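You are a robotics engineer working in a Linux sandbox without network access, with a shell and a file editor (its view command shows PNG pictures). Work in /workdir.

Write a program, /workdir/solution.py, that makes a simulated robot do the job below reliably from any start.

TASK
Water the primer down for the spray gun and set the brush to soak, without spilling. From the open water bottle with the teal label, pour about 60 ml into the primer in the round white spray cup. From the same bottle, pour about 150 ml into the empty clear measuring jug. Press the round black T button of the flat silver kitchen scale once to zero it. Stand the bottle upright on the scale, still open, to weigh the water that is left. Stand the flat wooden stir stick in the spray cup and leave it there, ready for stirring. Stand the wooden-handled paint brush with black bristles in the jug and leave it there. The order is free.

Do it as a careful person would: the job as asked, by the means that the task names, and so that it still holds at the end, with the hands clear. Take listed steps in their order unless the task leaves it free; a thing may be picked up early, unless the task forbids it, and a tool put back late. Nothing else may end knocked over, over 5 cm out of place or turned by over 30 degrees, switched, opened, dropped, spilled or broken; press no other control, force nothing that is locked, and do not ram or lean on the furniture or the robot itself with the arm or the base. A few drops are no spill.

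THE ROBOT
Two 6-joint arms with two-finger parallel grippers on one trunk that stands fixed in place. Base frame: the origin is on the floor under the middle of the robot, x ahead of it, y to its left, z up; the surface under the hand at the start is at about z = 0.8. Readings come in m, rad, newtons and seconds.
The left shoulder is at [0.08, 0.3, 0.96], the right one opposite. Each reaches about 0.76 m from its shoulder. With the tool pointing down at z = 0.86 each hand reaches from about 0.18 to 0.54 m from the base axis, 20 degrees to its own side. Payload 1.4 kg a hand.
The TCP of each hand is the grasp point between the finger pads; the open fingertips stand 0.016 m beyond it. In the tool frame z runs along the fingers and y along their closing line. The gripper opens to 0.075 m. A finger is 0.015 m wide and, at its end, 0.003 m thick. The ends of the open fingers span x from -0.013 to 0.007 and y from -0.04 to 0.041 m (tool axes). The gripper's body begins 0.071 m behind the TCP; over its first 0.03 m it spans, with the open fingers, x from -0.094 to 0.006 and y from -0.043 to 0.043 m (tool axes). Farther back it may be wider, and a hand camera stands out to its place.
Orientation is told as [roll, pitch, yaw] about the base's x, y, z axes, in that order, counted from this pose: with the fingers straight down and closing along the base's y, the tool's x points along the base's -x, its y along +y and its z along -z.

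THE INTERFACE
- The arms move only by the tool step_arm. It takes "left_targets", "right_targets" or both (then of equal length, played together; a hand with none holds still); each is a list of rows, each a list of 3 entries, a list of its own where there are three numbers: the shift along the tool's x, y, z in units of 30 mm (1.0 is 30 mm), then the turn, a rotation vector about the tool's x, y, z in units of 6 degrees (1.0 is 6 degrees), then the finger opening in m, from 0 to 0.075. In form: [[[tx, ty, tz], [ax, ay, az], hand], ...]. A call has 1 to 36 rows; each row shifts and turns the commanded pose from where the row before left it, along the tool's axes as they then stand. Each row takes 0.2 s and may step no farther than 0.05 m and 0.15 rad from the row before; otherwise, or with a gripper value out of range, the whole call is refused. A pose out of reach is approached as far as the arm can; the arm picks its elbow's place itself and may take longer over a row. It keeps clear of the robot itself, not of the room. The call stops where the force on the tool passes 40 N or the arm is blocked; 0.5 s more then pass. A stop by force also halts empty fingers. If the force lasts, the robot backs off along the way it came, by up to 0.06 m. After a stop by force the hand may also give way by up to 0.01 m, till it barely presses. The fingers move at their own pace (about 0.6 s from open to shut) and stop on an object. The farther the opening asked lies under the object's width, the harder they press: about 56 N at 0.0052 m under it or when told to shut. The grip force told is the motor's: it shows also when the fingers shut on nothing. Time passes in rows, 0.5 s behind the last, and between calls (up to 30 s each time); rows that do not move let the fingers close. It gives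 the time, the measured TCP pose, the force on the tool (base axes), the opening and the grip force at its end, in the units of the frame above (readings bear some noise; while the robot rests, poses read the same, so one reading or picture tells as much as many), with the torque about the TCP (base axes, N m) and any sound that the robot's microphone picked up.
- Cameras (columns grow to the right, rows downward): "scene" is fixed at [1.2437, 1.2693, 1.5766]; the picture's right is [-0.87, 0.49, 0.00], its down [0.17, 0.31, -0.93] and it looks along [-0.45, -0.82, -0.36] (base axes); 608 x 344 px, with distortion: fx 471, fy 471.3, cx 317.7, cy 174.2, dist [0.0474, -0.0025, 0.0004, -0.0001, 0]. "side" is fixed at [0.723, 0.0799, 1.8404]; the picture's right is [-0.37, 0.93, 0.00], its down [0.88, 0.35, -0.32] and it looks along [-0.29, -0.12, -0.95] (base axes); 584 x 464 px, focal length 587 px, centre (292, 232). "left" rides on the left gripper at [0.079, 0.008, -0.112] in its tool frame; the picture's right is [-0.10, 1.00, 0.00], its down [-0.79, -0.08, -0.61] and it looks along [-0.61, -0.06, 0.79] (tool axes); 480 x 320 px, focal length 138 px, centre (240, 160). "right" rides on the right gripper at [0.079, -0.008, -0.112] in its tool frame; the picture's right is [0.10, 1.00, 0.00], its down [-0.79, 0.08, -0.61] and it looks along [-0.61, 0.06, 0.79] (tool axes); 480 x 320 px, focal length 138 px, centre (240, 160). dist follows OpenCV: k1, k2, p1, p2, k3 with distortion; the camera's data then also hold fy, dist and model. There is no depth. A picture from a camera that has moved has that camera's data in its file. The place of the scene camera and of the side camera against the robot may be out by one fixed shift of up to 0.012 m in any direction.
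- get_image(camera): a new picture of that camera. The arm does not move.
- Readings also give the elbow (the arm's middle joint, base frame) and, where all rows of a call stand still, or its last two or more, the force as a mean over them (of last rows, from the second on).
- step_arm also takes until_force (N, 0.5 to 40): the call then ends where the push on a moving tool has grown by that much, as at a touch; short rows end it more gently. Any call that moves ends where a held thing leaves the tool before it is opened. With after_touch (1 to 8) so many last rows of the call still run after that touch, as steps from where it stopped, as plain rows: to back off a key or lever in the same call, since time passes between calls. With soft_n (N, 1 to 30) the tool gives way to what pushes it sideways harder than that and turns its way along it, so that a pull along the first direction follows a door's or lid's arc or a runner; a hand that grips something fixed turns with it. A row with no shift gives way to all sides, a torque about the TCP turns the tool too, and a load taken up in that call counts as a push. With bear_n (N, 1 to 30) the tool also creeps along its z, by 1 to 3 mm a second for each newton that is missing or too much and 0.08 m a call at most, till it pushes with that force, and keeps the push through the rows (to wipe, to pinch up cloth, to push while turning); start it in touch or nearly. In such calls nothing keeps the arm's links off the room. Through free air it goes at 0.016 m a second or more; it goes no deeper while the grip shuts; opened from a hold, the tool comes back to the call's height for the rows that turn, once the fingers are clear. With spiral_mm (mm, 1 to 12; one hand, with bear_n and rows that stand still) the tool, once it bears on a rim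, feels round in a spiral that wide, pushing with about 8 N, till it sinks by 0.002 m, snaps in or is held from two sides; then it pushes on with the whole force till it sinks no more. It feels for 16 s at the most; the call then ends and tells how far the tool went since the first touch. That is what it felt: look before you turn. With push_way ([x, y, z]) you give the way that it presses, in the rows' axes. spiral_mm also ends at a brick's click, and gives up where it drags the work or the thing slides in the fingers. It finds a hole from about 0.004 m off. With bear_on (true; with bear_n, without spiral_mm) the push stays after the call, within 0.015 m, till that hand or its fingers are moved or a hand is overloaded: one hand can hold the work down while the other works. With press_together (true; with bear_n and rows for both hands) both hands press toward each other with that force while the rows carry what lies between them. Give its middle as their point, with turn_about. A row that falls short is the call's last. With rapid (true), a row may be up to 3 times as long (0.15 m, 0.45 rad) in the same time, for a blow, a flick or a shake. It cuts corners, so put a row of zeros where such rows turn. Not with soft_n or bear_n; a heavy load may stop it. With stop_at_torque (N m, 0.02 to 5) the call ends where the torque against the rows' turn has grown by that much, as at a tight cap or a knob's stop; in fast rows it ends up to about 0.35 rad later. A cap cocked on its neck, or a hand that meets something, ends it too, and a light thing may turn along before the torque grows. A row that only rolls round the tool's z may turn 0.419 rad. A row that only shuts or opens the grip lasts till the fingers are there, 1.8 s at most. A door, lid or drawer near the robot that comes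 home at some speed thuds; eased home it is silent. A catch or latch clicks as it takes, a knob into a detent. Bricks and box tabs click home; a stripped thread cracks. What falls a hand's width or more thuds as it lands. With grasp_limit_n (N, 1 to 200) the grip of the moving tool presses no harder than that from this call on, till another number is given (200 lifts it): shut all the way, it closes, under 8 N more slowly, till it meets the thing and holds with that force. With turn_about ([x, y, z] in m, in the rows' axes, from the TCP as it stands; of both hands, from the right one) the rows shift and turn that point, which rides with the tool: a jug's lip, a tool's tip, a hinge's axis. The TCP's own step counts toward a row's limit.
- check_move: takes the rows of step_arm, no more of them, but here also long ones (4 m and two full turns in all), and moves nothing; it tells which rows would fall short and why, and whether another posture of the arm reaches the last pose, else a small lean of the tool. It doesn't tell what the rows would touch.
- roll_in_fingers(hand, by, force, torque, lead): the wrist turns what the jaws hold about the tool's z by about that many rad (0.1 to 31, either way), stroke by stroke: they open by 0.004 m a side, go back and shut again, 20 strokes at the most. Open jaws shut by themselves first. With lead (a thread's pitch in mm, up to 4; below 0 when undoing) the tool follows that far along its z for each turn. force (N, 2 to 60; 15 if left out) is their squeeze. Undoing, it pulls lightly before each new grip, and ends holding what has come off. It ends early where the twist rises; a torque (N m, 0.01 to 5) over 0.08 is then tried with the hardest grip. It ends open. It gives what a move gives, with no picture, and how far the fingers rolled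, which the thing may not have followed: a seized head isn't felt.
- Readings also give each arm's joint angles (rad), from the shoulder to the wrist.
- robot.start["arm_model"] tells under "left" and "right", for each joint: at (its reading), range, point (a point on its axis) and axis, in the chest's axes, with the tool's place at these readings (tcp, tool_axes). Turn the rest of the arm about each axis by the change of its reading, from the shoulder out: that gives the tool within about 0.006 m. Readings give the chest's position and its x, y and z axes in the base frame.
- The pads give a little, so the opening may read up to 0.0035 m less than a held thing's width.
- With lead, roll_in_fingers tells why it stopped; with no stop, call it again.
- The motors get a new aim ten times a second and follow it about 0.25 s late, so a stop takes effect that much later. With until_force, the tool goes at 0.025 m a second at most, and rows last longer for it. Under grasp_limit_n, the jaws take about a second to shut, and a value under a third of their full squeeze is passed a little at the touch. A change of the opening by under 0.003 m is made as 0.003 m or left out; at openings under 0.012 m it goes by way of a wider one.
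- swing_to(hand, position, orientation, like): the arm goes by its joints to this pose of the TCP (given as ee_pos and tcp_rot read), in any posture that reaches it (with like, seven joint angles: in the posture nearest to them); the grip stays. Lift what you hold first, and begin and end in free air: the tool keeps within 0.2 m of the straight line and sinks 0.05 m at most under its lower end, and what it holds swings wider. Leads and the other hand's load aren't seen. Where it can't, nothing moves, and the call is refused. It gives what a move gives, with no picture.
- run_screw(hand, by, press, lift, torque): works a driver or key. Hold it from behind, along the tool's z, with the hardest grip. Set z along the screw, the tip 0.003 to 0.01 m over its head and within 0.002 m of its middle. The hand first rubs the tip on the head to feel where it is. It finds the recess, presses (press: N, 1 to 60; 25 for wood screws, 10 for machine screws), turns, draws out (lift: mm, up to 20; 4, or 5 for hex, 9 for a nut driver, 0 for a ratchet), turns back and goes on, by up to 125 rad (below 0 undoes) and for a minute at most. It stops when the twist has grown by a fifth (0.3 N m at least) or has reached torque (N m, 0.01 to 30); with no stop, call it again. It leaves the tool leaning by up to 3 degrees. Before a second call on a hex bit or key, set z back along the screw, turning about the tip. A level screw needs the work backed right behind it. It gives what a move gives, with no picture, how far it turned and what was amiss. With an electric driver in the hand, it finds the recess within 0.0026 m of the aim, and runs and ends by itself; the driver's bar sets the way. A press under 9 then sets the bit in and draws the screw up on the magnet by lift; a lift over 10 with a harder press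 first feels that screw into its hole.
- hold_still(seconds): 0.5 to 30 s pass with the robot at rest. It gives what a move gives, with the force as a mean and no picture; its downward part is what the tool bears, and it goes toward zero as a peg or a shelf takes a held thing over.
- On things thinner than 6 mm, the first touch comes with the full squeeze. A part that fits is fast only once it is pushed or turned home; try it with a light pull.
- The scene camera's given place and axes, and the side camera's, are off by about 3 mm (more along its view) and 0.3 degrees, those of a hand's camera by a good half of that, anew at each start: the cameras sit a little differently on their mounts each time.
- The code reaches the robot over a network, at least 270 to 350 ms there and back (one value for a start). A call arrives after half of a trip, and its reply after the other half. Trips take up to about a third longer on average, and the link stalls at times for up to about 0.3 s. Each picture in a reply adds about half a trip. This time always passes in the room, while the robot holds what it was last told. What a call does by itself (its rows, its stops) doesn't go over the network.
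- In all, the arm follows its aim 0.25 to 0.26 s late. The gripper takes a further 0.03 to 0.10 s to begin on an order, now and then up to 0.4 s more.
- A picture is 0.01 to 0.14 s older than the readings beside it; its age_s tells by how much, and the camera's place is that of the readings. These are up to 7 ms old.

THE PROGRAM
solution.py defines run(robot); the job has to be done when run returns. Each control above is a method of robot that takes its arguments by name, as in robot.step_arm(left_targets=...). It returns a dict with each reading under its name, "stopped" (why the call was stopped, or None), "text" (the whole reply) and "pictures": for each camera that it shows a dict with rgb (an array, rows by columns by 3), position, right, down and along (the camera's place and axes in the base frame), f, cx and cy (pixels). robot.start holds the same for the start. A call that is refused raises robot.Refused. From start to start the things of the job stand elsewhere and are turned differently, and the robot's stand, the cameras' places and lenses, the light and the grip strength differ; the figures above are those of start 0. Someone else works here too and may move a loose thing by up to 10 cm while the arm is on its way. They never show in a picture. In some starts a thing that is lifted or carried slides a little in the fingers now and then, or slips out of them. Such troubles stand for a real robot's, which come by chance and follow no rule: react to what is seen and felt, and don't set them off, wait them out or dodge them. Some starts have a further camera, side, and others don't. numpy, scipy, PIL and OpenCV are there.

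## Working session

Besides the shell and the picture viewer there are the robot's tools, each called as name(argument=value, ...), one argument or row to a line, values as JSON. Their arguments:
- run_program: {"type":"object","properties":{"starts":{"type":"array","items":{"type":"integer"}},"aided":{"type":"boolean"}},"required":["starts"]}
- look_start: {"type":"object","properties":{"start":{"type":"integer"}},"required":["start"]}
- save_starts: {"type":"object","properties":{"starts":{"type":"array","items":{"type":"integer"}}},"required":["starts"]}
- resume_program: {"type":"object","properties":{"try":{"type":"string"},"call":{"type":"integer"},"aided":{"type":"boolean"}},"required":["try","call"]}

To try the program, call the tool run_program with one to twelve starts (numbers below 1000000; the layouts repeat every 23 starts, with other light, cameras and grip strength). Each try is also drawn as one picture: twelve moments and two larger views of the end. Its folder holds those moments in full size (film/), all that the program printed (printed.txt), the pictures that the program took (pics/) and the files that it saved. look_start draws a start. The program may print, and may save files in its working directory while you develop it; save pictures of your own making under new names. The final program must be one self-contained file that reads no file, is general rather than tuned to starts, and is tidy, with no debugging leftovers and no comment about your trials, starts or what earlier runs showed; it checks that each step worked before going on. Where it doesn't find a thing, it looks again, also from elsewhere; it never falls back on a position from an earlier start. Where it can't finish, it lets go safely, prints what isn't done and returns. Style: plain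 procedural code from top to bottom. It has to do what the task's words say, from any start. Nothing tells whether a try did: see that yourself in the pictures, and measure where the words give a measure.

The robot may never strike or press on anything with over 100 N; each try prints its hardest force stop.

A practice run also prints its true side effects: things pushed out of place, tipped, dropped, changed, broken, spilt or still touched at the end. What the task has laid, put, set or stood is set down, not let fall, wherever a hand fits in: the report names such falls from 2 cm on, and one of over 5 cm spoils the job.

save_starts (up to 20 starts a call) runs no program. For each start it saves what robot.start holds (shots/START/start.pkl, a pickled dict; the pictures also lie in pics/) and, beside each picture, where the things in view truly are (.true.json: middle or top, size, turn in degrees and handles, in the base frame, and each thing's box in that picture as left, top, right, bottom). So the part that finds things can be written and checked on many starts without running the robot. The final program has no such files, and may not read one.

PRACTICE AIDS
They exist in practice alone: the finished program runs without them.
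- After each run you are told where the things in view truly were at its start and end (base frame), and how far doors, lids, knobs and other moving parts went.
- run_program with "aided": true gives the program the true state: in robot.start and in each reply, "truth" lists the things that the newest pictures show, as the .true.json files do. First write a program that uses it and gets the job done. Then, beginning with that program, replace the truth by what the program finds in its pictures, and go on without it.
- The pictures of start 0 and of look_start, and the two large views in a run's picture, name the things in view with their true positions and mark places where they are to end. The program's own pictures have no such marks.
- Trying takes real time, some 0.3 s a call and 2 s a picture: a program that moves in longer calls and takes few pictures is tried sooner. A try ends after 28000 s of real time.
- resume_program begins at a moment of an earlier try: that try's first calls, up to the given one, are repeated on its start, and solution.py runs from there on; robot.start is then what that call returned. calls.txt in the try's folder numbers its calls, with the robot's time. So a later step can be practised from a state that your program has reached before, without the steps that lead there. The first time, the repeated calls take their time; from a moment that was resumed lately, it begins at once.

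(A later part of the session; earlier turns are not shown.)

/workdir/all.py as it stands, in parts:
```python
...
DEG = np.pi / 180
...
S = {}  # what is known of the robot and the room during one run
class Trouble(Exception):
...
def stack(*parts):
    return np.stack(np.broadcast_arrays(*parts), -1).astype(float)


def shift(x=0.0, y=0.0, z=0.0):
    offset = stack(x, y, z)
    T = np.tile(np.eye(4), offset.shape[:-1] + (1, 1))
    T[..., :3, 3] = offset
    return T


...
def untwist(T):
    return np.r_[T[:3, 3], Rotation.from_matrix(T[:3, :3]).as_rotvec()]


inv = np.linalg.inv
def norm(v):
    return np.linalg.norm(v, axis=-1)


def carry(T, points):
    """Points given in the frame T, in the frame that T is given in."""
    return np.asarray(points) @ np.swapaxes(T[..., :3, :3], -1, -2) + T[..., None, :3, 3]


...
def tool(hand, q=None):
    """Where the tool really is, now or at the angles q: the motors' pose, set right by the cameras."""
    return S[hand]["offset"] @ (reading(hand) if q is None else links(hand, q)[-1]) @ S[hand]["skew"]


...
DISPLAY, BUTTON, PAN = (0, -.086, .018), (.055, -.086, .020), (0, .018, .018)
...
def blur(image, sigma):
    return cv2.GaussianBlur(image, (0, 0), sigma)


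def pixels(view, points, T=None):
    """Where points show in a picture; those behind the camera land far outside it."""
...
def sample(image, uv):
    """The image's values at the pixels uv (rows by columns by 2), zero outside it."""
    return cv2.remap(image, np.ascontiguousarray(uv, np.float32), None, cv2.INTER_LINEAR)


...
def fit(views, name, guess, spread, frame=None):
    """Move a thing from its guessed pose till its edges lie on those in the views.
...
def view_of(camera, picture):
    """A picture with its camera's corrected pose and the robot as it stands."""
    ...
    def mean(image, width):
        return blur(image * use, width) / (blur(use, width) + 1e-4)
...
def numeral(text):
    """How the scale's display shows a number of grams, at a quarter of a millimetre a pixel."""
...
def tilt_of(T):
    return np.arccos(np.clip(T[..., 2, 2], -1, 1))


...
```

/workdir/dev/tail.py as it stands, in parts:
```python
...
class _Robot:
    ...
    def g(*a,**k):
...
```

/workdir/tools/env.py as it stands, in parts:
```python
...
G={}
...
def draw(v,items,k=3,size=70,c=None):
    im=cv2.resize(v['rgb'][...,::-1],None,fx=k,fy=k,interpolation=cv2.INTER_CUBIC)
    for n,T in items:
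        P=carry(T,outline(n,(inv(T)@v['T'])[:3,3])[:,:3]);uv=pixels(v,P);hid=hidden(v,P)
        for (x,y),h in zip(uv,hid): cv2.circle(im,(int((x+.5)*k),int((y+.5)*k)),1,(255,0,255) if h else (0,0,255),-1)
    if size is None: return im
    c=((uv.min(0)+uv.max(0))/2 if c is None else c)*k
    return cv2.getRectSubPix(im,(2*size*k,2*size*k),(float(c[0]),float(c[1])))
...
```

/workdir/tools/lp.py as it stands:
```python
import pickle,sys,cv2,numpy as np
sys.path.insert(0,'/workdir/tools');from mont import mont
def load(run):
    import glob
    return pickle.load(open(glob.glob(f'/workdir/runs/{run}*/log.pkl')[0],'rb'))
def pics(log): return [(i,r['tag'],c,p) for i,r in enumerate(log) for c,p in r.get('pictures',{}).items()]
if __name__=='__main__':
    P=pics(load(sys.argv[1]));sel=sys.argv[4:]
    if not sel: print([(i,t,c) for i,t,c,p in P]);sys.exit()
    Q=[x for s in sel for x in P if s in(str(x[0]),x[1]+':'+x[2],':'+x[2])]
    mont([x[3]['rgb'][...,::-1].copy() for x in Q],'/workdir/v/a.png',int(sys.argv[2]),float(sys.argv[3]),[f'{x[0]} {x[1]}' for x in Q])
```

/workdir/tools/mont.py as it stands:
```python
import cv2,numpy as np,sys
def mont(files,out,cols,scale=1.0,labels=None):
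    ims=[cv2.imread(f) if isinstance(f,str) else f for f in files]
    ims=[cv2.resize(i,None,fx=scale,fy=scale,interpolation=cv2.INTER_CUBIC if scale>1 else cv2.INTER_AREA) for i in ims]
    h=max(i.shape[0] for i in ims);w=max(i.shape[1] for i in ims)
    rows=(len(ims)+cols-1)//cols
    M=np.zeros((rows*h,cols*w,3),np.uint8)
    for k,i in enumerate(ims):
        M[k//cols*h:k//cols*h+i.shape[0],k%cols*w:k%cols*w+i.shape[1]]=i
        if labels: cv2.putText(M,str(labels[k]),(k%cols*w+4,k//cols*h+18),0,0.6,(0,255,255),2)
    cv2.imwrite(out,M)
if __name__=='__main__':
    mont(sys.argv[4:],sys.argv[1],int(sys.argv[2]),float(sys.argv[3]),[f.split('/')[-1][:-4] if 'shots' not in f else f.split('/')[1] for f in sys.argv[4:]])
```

View /workdir/v/a.png

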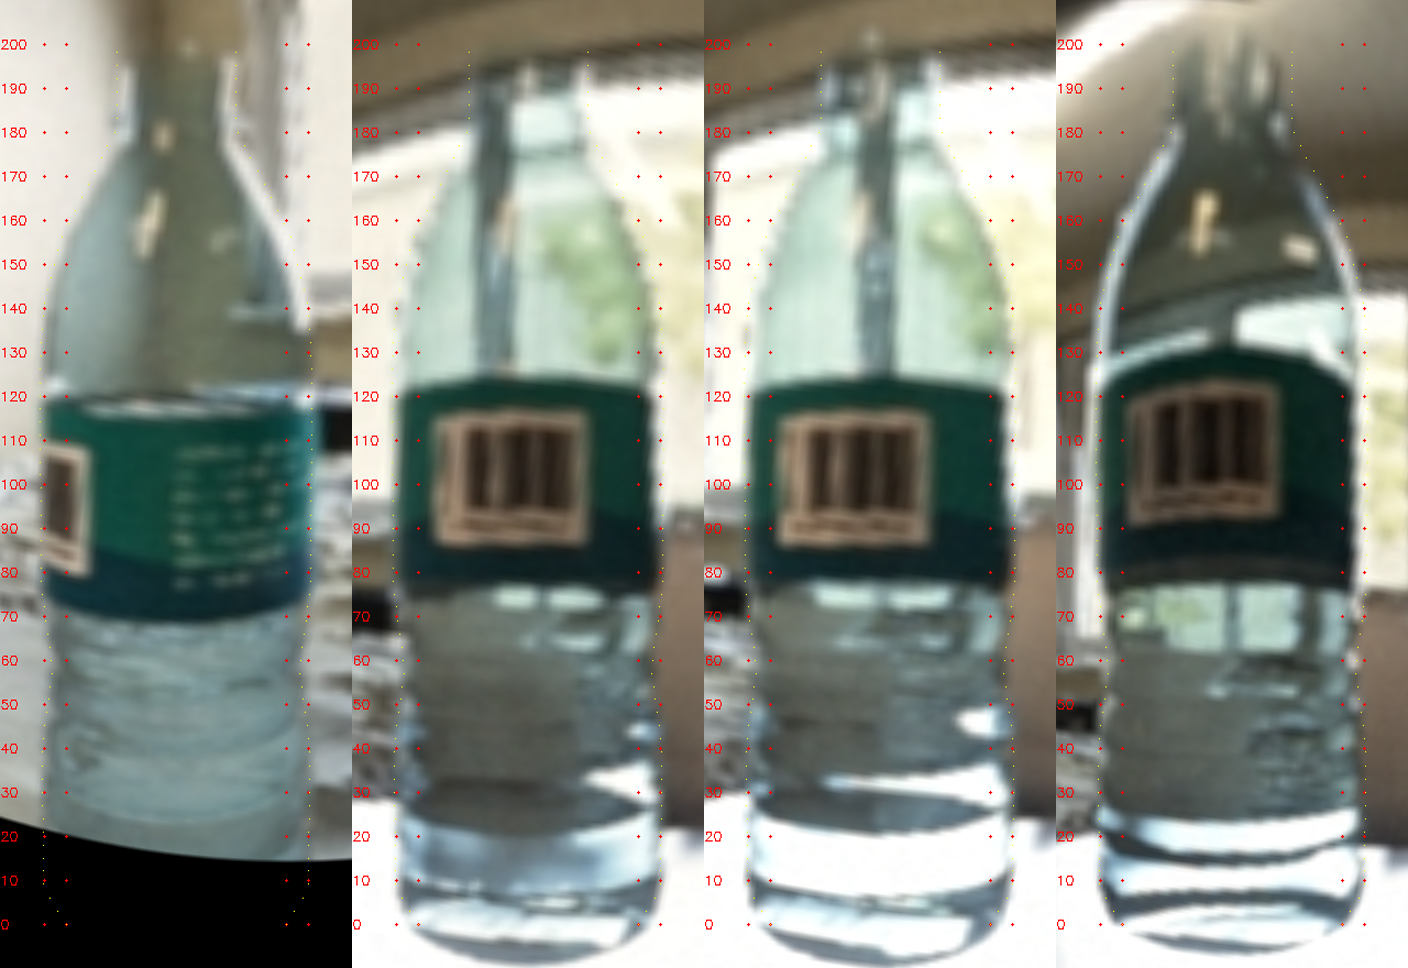

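View /workdir/v/b.png

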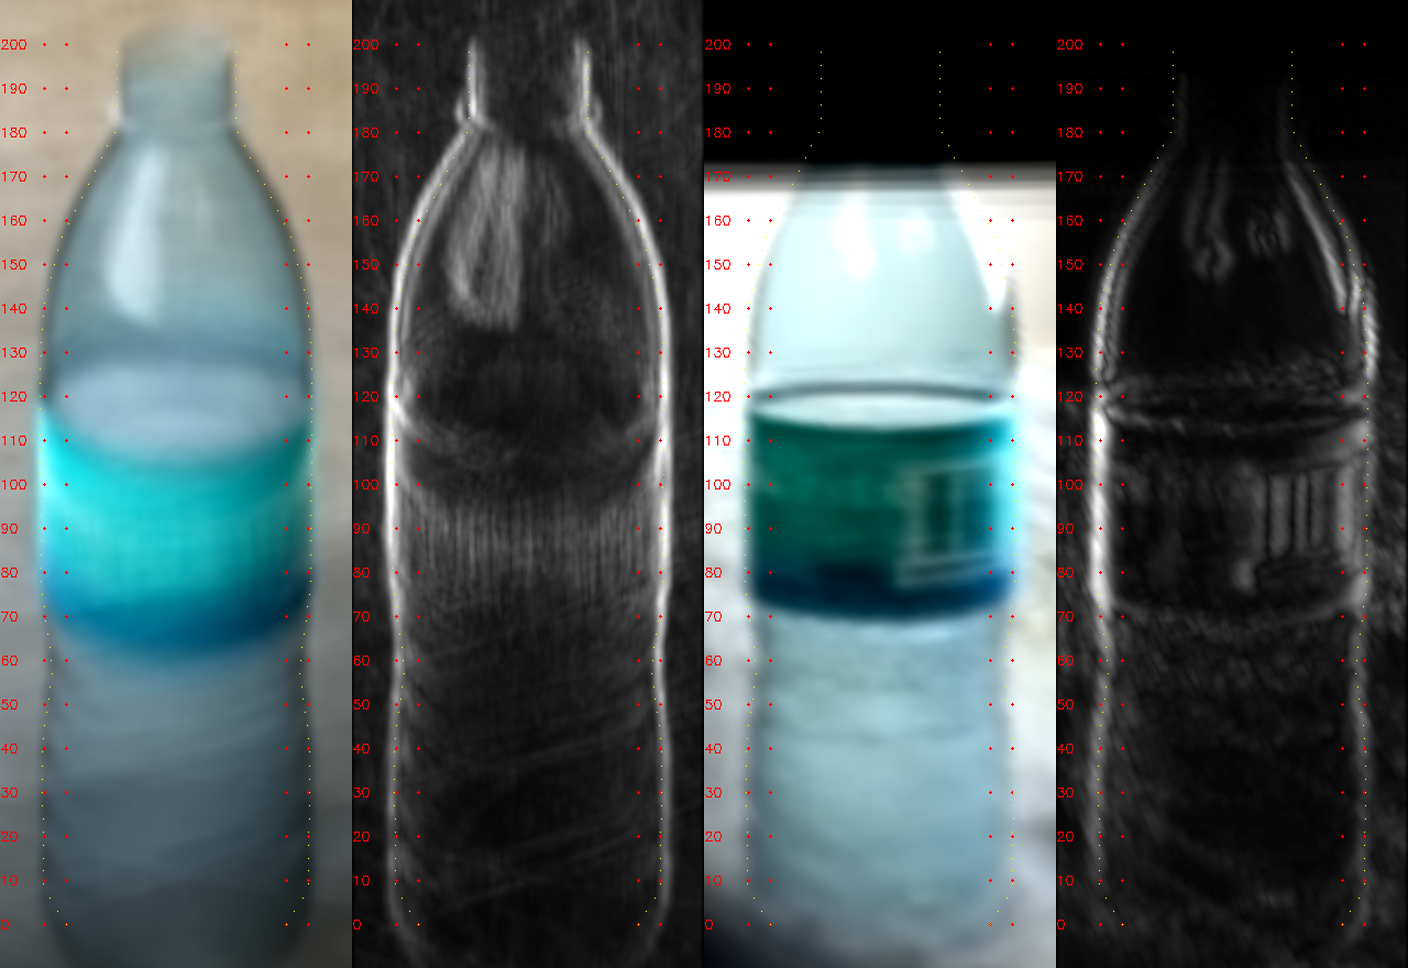

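```bash
cd /workdir && cat > tools/a5.py <<'E'
from env import *
L=load('010')
G['LABEL']=(.075,.120)
base=np.array([[0,.026],[.003,.029],[.009,.0305],[.04,.0305],[.058,.028],[.076,.0305],[.125,.0305],[.14,.030],[.155,.0268],[.17,.0195],[.181,.013],[.199,.013]])
def at(i):
    r=L[i];S.clear();S.update(r['S']);S['last']=r['read'];c=list(r['pictures'])[0]
    return view_of(c,r['pictures'][c]),r['tr']['water bottle']
for sh in (0,.001,.002):
    G['PROFILE']['bottle']=base-(0,sh);print('shrink',sh)
    E=[]
    for i in (25,27,46,48,83,85,117,119,153,155):
        v,t=at(i);B=shift(t['centre'][0]-.002,t['centre'][1]+.002,t['foot_top_z'][0])
        P,q,w=fit([v],'bottle',B,(.006,.006,.004,.025,.025,0),B@shift(z=.1))
        E.append(np.r_[tool('left')[:3,:3].T@((P-B)@(0,0,.1,1))[:3]*1e3,(tool('left')[:3,:3].T@P[:3,:3]@untwist(inv(B)@P)[3:])/DEG,q])
    print(' sight',np.mean(E,0).round(2),np.std(E,0).round(2))
    E=[]
    for i in (32,36,53,71,90,107,124,141,160,177,58,94,128,164):
        v,t=at(i);T=tool('left');B=T@S['left']['grip']
        B=shift(*(np.array(t['centre'])+(-.002,.002,0)-(B@(0,0,.0995,1))[:3]))@B
        P,q,w=fit([v],'bottle',B,(.005,.002,.003,0,.07,0),T)
        E.append(np.r_[T[:3,:3].T@((P-B)@(0,0,.1,1))[:3]*1e3,tilt_of(P)/DEG,t['tilt'],q])
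    print(np.array(E).round(1).T)
E
cd tools && time python a5.py
```

```text
shrink 0
 sight [-7.95 -2.55  7.07  0.3   0.72 -1.29  0.6 ] [2.33 1.04 4.6  0.11 1.44 0.47 0.02]
[[-12.2  -8.5  -9.1  -4.7 -10.1 -13.5 -10.8 -11.4 -10.  -14.6  -7.3  -9.   -7.   -0.9]
 [  0.3  -1.3  -0.2   1.2   0.1   0.7  -0.1   0.5   0.3   0.3   2.1   1.1   1.4   4.3]
 [  9.    9.2   7.    2.4   7.7   6.2   7.6   6.1   7.7   9.1   9.3   9.1   9.9   1.5]
 [  4.7   2.4   4.9   7.1   4.    2.    4.2   0.3   4.2   1.1  62.9  64.8  69.8  72. ]
 [  2.    2.    0.    1.    0.    3.    1.    2.    0.    2.   62.   65.   69.   71. ]
 [  0.5   0.5   0.5   0.4   0.5   0.5   0.5   0.5   0.5   0.5   0.5   0.5   0.5   0.4]]
shrink 0.001
 sight [-6.2  -2.37  3.16  0.28 -0.04 -1.22  0.57] [1.79 1.06 3.67 0.14 1.54 0.58 0.03]
[[-10.6  -7.4  -9.1  -3.4  -3.5  -9.4 -10.8  -9.1 -10.  -11.5  -8.3  -6.1   0.5  -0.2]
 [  0.1  -1.4  -0.5   1.4   0.3   1.3  -0.7   0.7  -0.5   0.5   0.5   1.6   1.8   3.5]
 [  7.8   8.1   6.7   1.3   4.7   4.1   7.3   4.9   8.    7.5  10.3   7.7   6.1   1.7]
 [  2.5   1.1   4.6   7.5   8.8   1.5   3.9   1.5   4.6   0.9  62.8  65.2  72.   72.2]
 [  2.    2.    0.    1.    0.    3.    1.    2.    0.    2.   62.   65.   69.   71. ]
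 [  0.6   0.5   0.5   0.4   0.5   0.5   0.5   0.5   0.5   0.5   0.5   0.5   0.4   0.4]]
shrink 0.002
 sight [-3.44 -2.06 -2.58  0.33  0.42 -1.41  0.54] [2.47 1.14 3.12 0.09 1.49 0.47 0.03]
[[-9.  -6.4 -3.  -2.9 -9.9 -9.4 -9.2 -8.8 -9.9 -8.8 -6.9 -3.4  1.3 -5.6]
 [ 0.1 -1.5  0.   0.2 -0.8  1.2 -0.7  0.5 -0.5  0.9  0.8  2.1  1.9  0.2]
 [ 7.   7.1  3.9  1.3  7.3  3.7  6.1  4.6  7.4  5.8  9.5  5.8  5.4  7.5]
 [ 0.8  0.4  8.4  1.2  4.   1.6  4.6  2.   4.1  2.4 63.  65.5 72.1 71.9]
 [ 2.   2.   0.   1.   0.   3.   1.   2.   0.   2.  62.  65.  69.  71. ]
 [ 0.6  0.4  0.5  0.4  0.5  0.5  0.5  0.5  0.5  0.5  0.5  0.5  0.4  0.4]]
real	0m5.477s
user	0m10.620s
sys	0m0.108s
```

```bash
cd /workdir && cat > tools/a6.py <<'E'
from env import *
L=load('010')
G['LABEL']=(.075,.120)
base=np.array([[0,.026],[.003,.029],[.009,.0305],[.04,.0305],[.058,.028],[.076,.0305],[.125,.0305],[.14,.030],[.155,.0268],[.17,.0195],[.181,.013],[.199,.013]])
G['PROFILE']['bottle']=base
def at(i):
    r=L[i];S.clear();S.update(r['S']);S['last']=r['read'];c=list(r['pictures'])[0]
    return view_of(c,r['pictures'][c]),r['tr']['water bottle']
ims=[]
for i in (32,53,90,141,94,164):
    v,t=at(i);T=tool('left');B=T@S['left']['grip']
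    if i in(53,90): B=np.eye(4)
    B=shift(*(np.array(t['centre'])+(-.002,.002,0)-(B@(0,0,.0995,1))[:3]))@B
    v['rgb']=(255*(v['rgb']/255.)**.6).astype(np.uint8)
    ims.append(draw(v,[('bottle',B)],k=3,size=None)[:740,480:960])
mont(ims,'/workdir/v/a.png',3,1)
E
cd tools && time python a6.py
```

```text
real	0m0.485s
user	0m0.616s
sys	0m0.072s
```

View /workdir/v/a.png

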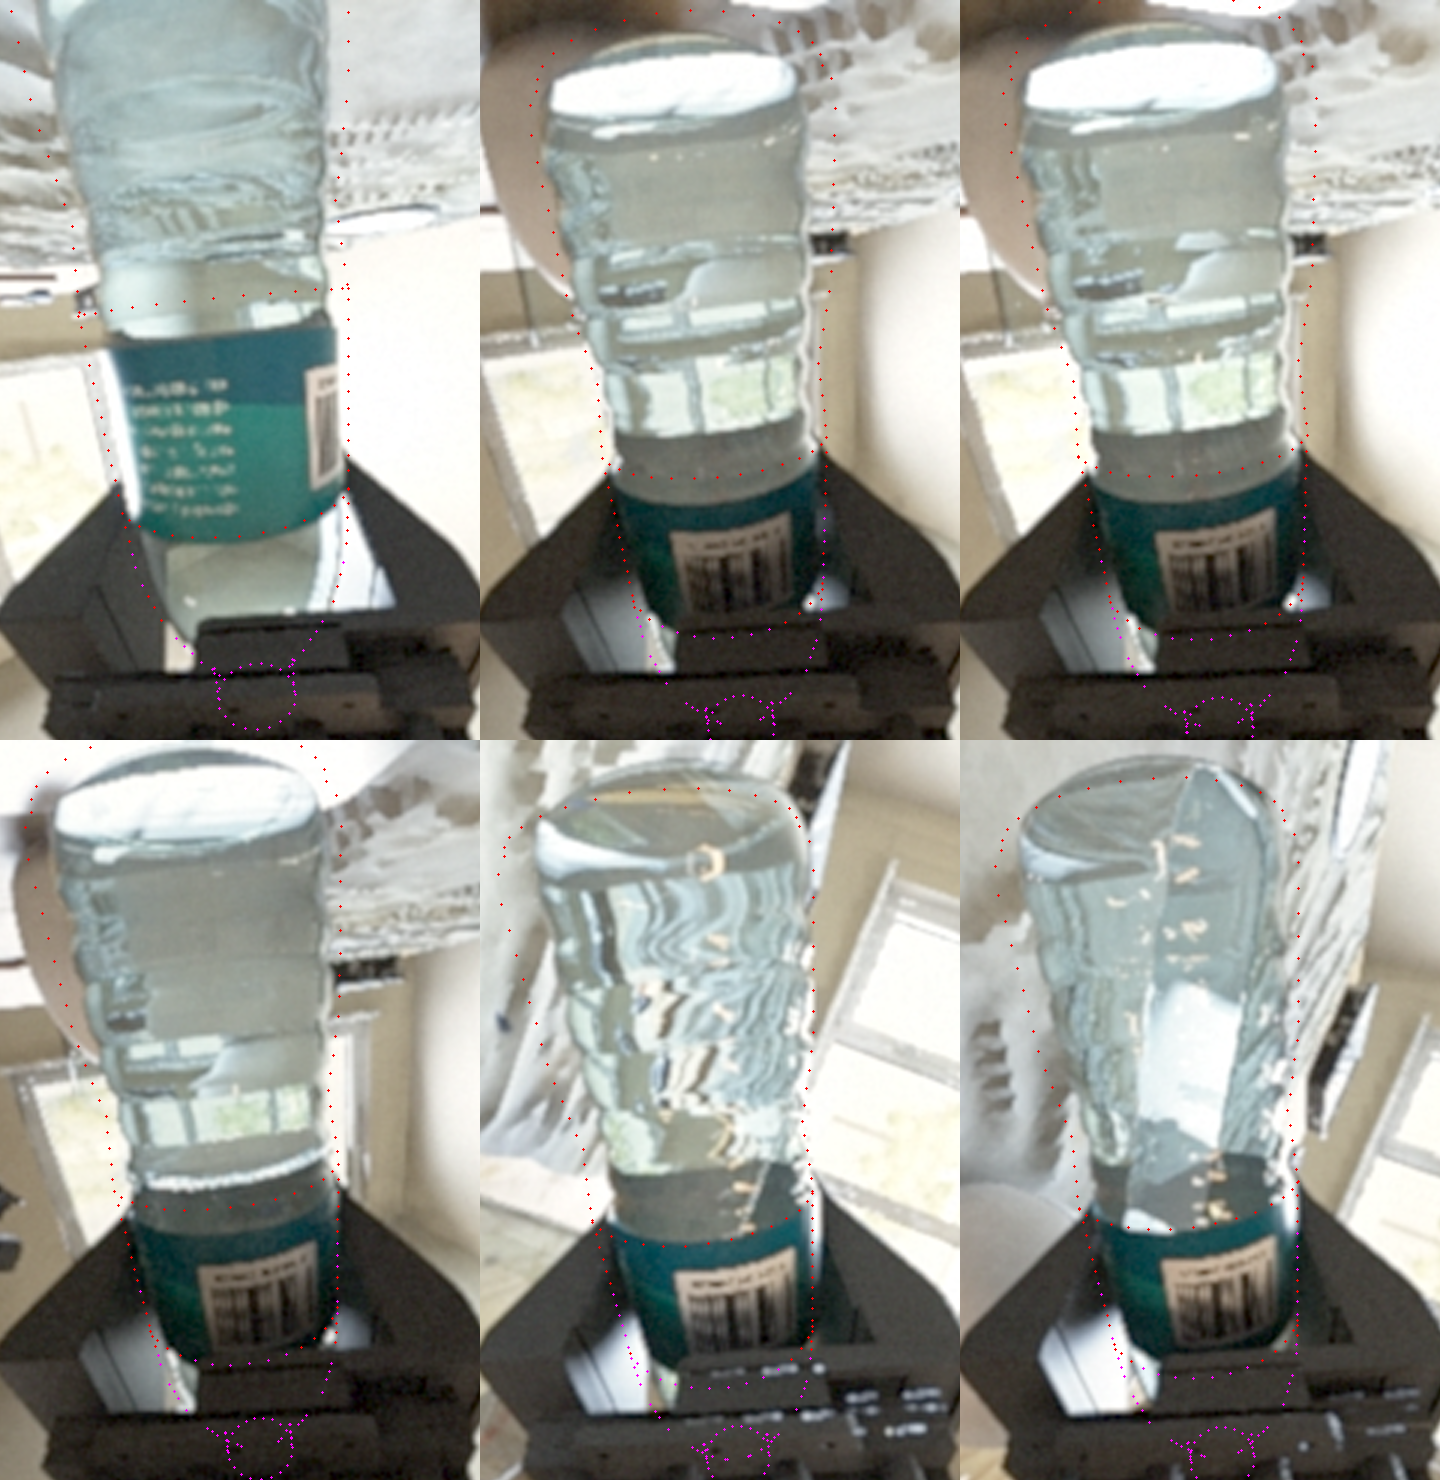

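```bash
cd /workdir && cat > tools/r3.py <<'E'
from env import *
L=load('010')
ims=[]
for i,n in ((42,346),(78,313),(113,222),(148,198),(183,154)):
    r=L[i];S.clear();S.update(r['S']);S['last']=r['read']
    view=view_of('left',r['pictures']['left'])
    scale,q,_=fit([view],"scale",S["things"]["scale"],(.006,.006,.004,.025,.025,.04),tool('left'))
    x, y = np.meshgrid(np.arange(-.04, .04, .00025), np.arange(.018, -.018, -.00025))
    uv=pixels(view, carry(scale, stack(x, y, 0) + DISPLAY))
    im=sample(view["rgb"], uv)
    print(norm(uv[72,200]-uv[72,120])/20,norm(uv[112,160]-uv[32,160])/20,'px/mm')
    t=numeral(str(n));t=np.pad(t,((30,30),(52,52)));t=np.repeat((255+t)[...,None],3,2).astype(np.uint8)
    c=uv[72,160];raw=cv2.resize(cv2.getRectSubPix(view['rgb'],(80,72),(float(c[0]),float(c[1]))),None,fx=2,fy=2,interpolation=cv2.INTER_NEAREST)
    ims.append(np.hstack([im,t,raw])[...,::-1].copy())
mont(ims,'/workdir/v/a.png',1,1.3)
E
cd tools && python r3.py; grep -n "display" -i ../runs/010_start1/printed.txt | head -3
```

```text
1.305289929846204 1.1673389452264231 px/mm
1.3090323061718254 1.1710653368173867 px/mm
1.3584579543044977 1.1958037140175768 px/mm
1.2974435335283436 1.1796935931835122 px/mm
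1.321909242273329 1.182490652510367 px/mm
```

View /workdir/v/a.png

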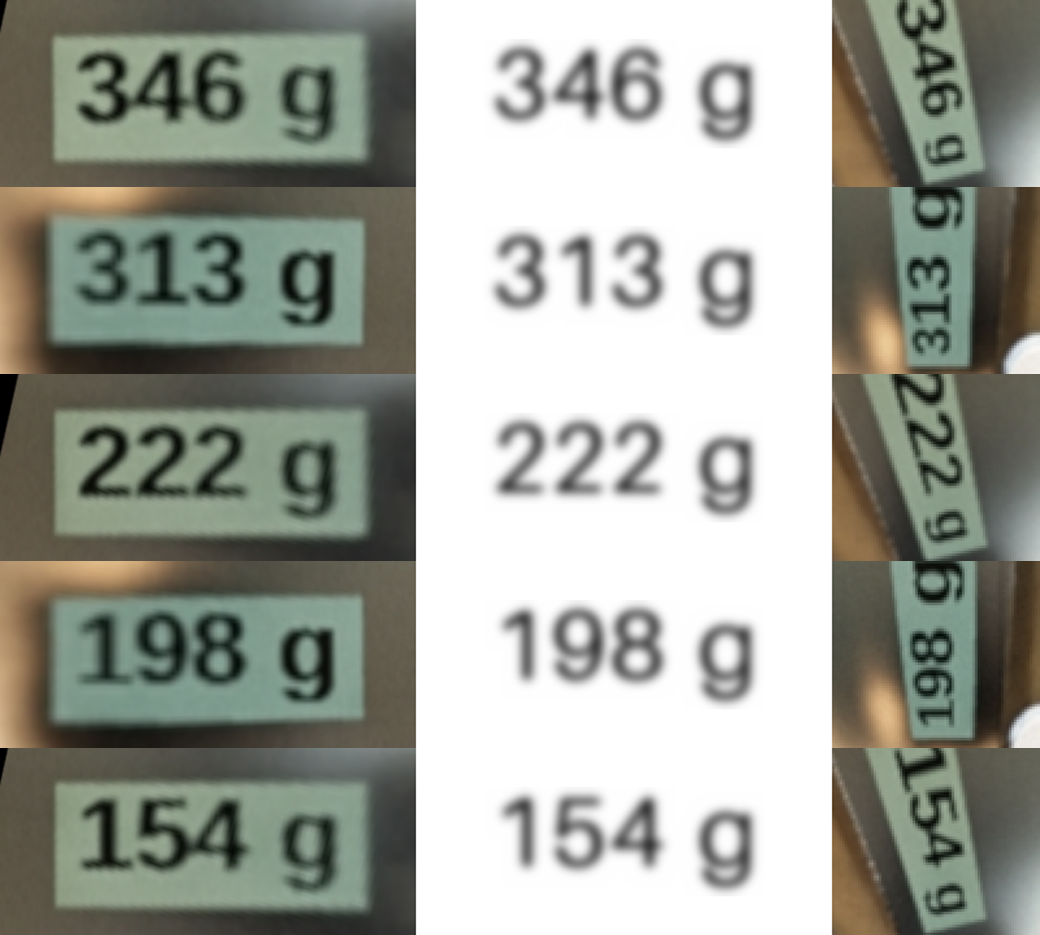

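```bash
cd /workdir && (fc-list 2>/dev/null | head; find /usr/share/fonts /usr/local/share/fonts -type f 2>/dev/null | head -20); python -c "
import importlib.util as u
print([m for m in ('matplotlib','reportlab','pygame') if u.find_spec(m)])"; cat tools/r2.py | head -30
```

```text
[]
exec(open('tools/r1.py').read().split('def render')[0].replace("77,11,'346 g'","77,11,'345 g'"))
pickle.dump(data,open('v/disp.pkl','wb'))
def render(txt,size,stroke,pitch,gap,sx,sig):
    im=Image.new('L',(640,288));d=ImageDraw.Draw(im);n=txt[:-2];f=ImageFont.load_default(size)
    xs=np.r_[np.arange(len(n))*pitch,(len(n)-1)*pitch+gap];xs=xs-(xs[0]+xs[-1])/2
    for ch,x in zip(n+'g',xs): d.text((320+x/sx,185),ch,fill=255,font=f,anchor='ms',stroke_width=stroke)
    a=cv2.resize(np.array(im,np.float32),None,fx=.5*sx,fy=.5,interpolation=cv2.INTER_AREA);w=a.shape[1]//2
    return -blur(a,sig)[32:-28,w-108:w+108]
def flat(g): return g/cv2.GaussianBlur(cv2.dilate(g,np.ones((25,25))),(0,0),6)
def sc(p,D): return np.mean([cv2.matchTemplate(flat(g),render(t,*p),cv2.TM_CCOEFF_NORMED).max() for g,t in D])
p=[150,2,90,140,1.,4];st=[5,1,2,3,.04,.5]
for it in range(8):
    for i in range(6):
        c=[]
        for k in (-1,0,1):
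            q=list(p);q[i]=max(q[i]+k*st[i],0);c.append((sc(q,data[:4]),q))
        b,p=max(c)
print(b,p)
ims=[]
for g,t in data:
    r=sorted(((cv2.matchTemplate(flat(g),render(f'{n} g',*p),cv2.TM_CCOEFF_NORMED).max().round(3).item(),n) for n in range(0,520)),reverse=True)[:5];print(t,r)
    ims+=[np.dstack([np.clip(flat(g)*220,0,255).astype(np.uint8)]*3),np.dstack([(render(t,*p)+255).astype(np.uint8)]*3)]
mont(ims[::2]+ims[1::2],'v/a.png',5)
```

```bash
cd /workdir && cat > tools/r4.py <<'E'
from env import *
import json
def crop(run,i,fitit=True):
    r=load(run)[i];S.clear();S.update(r['S']);S['last']=r['read']
    view=view_of('left',r['pictures']['left'])
    scale,q,_=fit([view],"scale",S["things"]["scale"],(.006,.006,.004,.025,.025,.04),tool('left'))
    x, y = np.meshgrid(np.arange(-.04, .04, .00025), np.arange(.018, -.018, -.00025))
    return sample(view["rgb"], pixels(view, carry(scale, stack(x, y, 0) + DISPLAY))).mean(2).astype(np.float32)
D=[(crop('010',i),n) for i,n in ((42,'346'),(78,'313'),(113,'222'),(148,'198'),(183,'154'),(14,'0'),(12,'0'))]
D+=[(g.astype(np.float32),t[:-2]) for g,t in pickle.load(open('/workdir/v/disp.pkl','rb'))]
pickle.dump(D,open('/workdir/v/disp2.pkl','wb'))
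print([(g.shape,t) for g,t in D])
mont([np.dstack([np.clip(g/g.max()*255,0,255).astype(np.uint8)]*3) for g,t in D],'/workdir/v/a.png',4,1,[t for g,t in D])
E
cd tools && python r4.py
```

```text
[((144, 320), '346'), ((144, 320), '313'), ((144, 320), '222'), ((144, 320), '198'), ((144, 320), '154'), ((144, 320), '0'), ((144, 320), '0'), ((144, 320), '346'), ((144, 320), '345'), ((144, 320), '286'), ((144, 320), '346'), ((144, 320), '0')]
```

View /workdir/v/a.png

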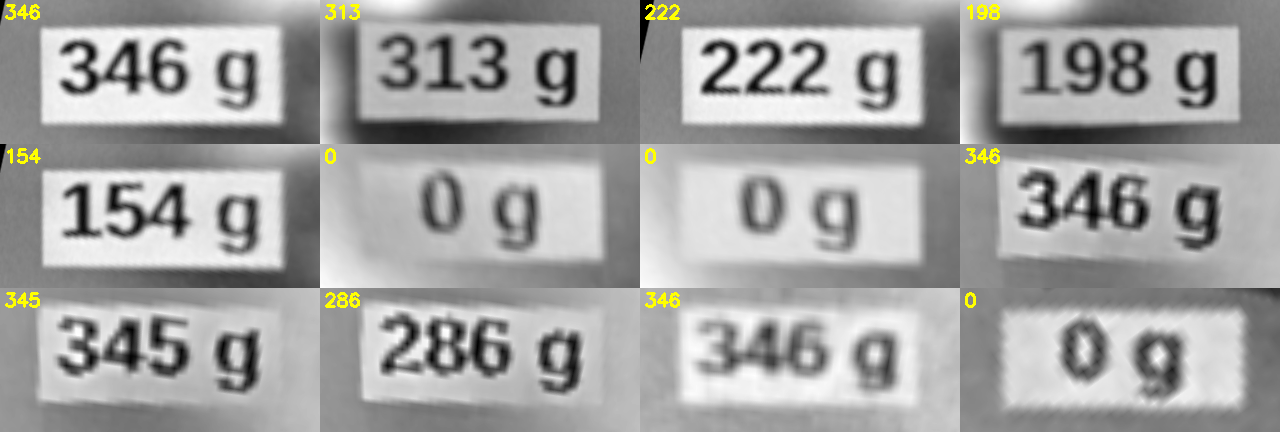

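```bash
cd /workdir && cat > tools/r5.py <<'E'
from env import *
D=pickle.load(open('/workdir/v/disp2.pkl','rb'))
ST={"0":[11,2,6,4,4,13,6,23,11,25,16,23,18,13,16,4,11,2],
"1":[4,7,11,2,12,2,12,25,4,25,19,25],
"2":[4,7,6,3,11,2,16,3,17,8,15,12,7,19,4,25,18,25],
"3":[4,6,7,3,11,2,16,3,17,8,14,12,9,13,14,13,18,17,17,23,11,25,6,24,4,20],
"4":[15,25,15,2,14,2,2,19,20,19],
"5":[17,2,6,2,5,13,12,11,17,13,18,18,16,23,11,25,6,24,4,21],
"6":[17,5,12,2,7,4,4,13,6,22,11,25,16,23,18,17,16,12,11,11,5,15],
"7":[4,2,18,2,12,12,10,18,9,25],
"8":[11,13,6,11,5,6,7,3,15,3,17,6,16,11,5,15,4,20,6,24,11,25,16,24,18,20,17,15,11,13],
"9":[5,22,10,25,15,23,18,14,16,5,11,2,6,4,4,10,6,15,11,16,17,12],
"g":[18,12,11,8,6,10,4,17,6,23,11,25,18,21,18,8,18,28,16,32,11,33,6,31]}
P=dict(th=10,bl=2.5)
def numeral(text):
    im=np.zeros((88,216),np.float32)
    for k,sign in enumerate(text+' g'):
        if sign!=' ':
            x=22*k-11*(sign=='g')-11*len(text)+36
            cv2.polylines(im,[2*(np.reshape(ST[sign],(-1,2))+(x,4))],False,1,P['th']-1)
    return -blur(im,P['bl'])
def flat(g): return g/(blur(cv2.dilate(g,np.ones((25,25))),6)+1)
def align(g,t):
    m=cv2.matchTemplate(g,t,cv2.TM_CCOEFF_NORMED);_,_,_,(x,y)=cv2.minMaxLoc(m)
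    W=np.float32([[1,0,x],[0,1,y]])
    try: q,W=cv2.findTransformECC(t,g,W,cv2.MOTION_AFFINE,(3,30,1e-4),None,3)
    except cv2.error: print('ecc')
    return cv2.warpAffine(g,W,t.shape[::-1],flags=cv2.INTER_LINEAR|cv2.WARP_INVERSE_MAP),W
def ncc(a,b): return np.corrcoef(a.ravel(),b.ravel())[0,1]
T=D[:10]
for it in range(3):
    A=[align(flat(g),numeral(t))[0] for g,t in T]
    sc=lambda s=None:np.sum([ncc(a,numeral(t)) for a,(g,t) in zip(A,T) if s is None or s in t+'g'])
    for k,st in(('th',2),('bl',.5)):
        o=P[k];c=[]
        for d in(-1,0,1): P[k]=o+d*st;c.append((sc(),P[k]))
        P[k]=max(c)[1]
    for s,pts in ST.items():
        if s=='7': continue
        if it==0: S[s]=list(pts)
        for j in range(len(pts)):
            o=pts[j];c=[]
            for d in(-1,0,1): pts[j]=o+d;c.append((sc(s)-.0006*(pts[j]-S[s][j])**2,pts[j]))
            pts[j]=max(c)[1]
    print(sc()/len(T),P)
print(ST)
N=[numeral(str(n)) for n in range(560)]
ims=[]
for g,t in D:
    g=flat(g);m=np.array([cv2.matchTemplate(g,x,cv2.TM_CCOEFF_NORMED).max() for x in N]);b0=m.argmax()
    a,W=align(g,N[b0]);m=np.array([ncc(a,x) for x in N]);o=np.argsort(-m)[:4]
    print(t,b0,[(int(i),round(float(m[i]),3)) for i in o],W[:,:2].ravel().round(2))
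    ims.append(np.dstack([np.clip(np.vstack([a*230,255+255*numeral(t)]),0,255).astype(np.uint8)]*3))
mont(ims+[np.dstack([np.clip(np.vstack([255+255*numeral('707'),255+255*numeral('917')]),0,255).astype(np.uint8)]*3)],'/workdir/v/a.png',7,1)
E
cd tools && time python r5.py
```

```text
0.95351515924805 {'th': 8, 'bl': 3.0}
0.9559099186188302 {'th': 8, 'bl': 3.0}
0.9570906486686057 {'th': 8, 'bl': 3.0}
{'0': [11, 2, 5, 4, 4, 13, 6, 23, 11, 25, 16, 23, 18, 13, 17, 4, 12, 2], '1': [5, 6, 11, 2, 13, 2, 12, 25, 5, 25, 19, 25], '2': [4, 6, 6, 3, 11, 2, 16, 3, 17, 8, 16, 12, 7, 19, 3, 25, 19, 25], '3': [4, 5, 7, 3, 11, 2, 16, 3, 18, 7, 14, 13, 9, 13, 14, 13, 18, 18, 18, 23, 11, 25, 6, 24, 4, 21], '4': [15, 25, 16, 2, 14, 2, 1, 19, 20, 19], '5': [17, 2, 5, 2, 5, 13, 11, 11, 17, 13, 19, 18, 16, 24, 11, 25, 6, 24, 4, 22], '6': [17, 4, 12, 2, 6, 4, 3, 13, 5, 23, 11, 25, 17, 23, 18, 17, 15, 12, 11, 12, 5, 14], '7': [4, 2, 18, 2, 12, 12, 10, 18, 9, 25], '8': [11, 13, 6, 11, 4, 6, 7, 2, 15, 3, 18, 6, 16, 11, 5, 15, 3, 21, 6, 24, 11, 26, 17, 24, 18, 20, 17, 15, 11, 13], '9': [4, 23, 10, 25, 16, 23, 19, 14, 16, 4, 11, 2, 5, 4, 4, 10, 6, 15, 11, 16, 17, 12], 'g': [19, 11, 10, 8, 5, 10, 3, 17, 6, 24, 12, 25, 19, 21, 18, 8, 18, 28, 17, 32, 11, 34, 5, 32]}
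346 346 [(346, 0.968), (348, 0.945), (340, 0.939), (345, 0.937)] [ 1.02  0.02 -0.01  1.  ]
313 313 [(313, 0.966), (318, 0.929), (513, 0.924), (213, 0.921)] [ 1.02 -0.01  0.01  1.  ]
222 222 [(222, 0.97), (223, 0.925), (232, 0.92), (322, 0.917)] [ 1.01 -0.    0.    0.99]
198 198 [(198, 0.961), (108, 0.937), (196, 0.936), (188, 0.932)] [ 1.02  0.01 -0.01  0.99]
154 154 [(154, 0.963), (164, 0.935), (184, 0.924), (194, 0.912)] [1.02 0.02 0.   0.99]
0 0 [(0, 0.952), (6, 0.909), (8, 0.908), (9, 0.907)] [ 1.1   0.03 -0.01  1.05]
0 0 [(0, 0.952), (9, 0.91), (8, 0.906), (6, 0.905)] [ 1.1   0.02 -0.    1.04]
346 346 [(346, 0.959), (340, 0.939), (348, 0.938), (345, 0.927)] [ 1.03 -0.01  0.02  1.03]
345 345 [(345, 0.942), (346, 0.911), (348, 0.9), (349, 0.896)] [ 1.04 -0.01  0.01  1.03]
286 286 [(286, 0.943), (288, 0.925), (280, 0.922), (266, 0.916)] [ 1.03 -0.01  0.03  1.02]
346 346 [(346, 0.932), (348, 0.914), (345, 0.91), (340, 0.909)] [1.02 0.   0.   1.  ]
0 0 [(0, 0.948), (9, 0.912), (6, 0.907), (8, 0.905)] [ 1.11  0.02 -0.    1.05]
real	0m11.237s
user	0m11.386s
sys	0m0.052s
```

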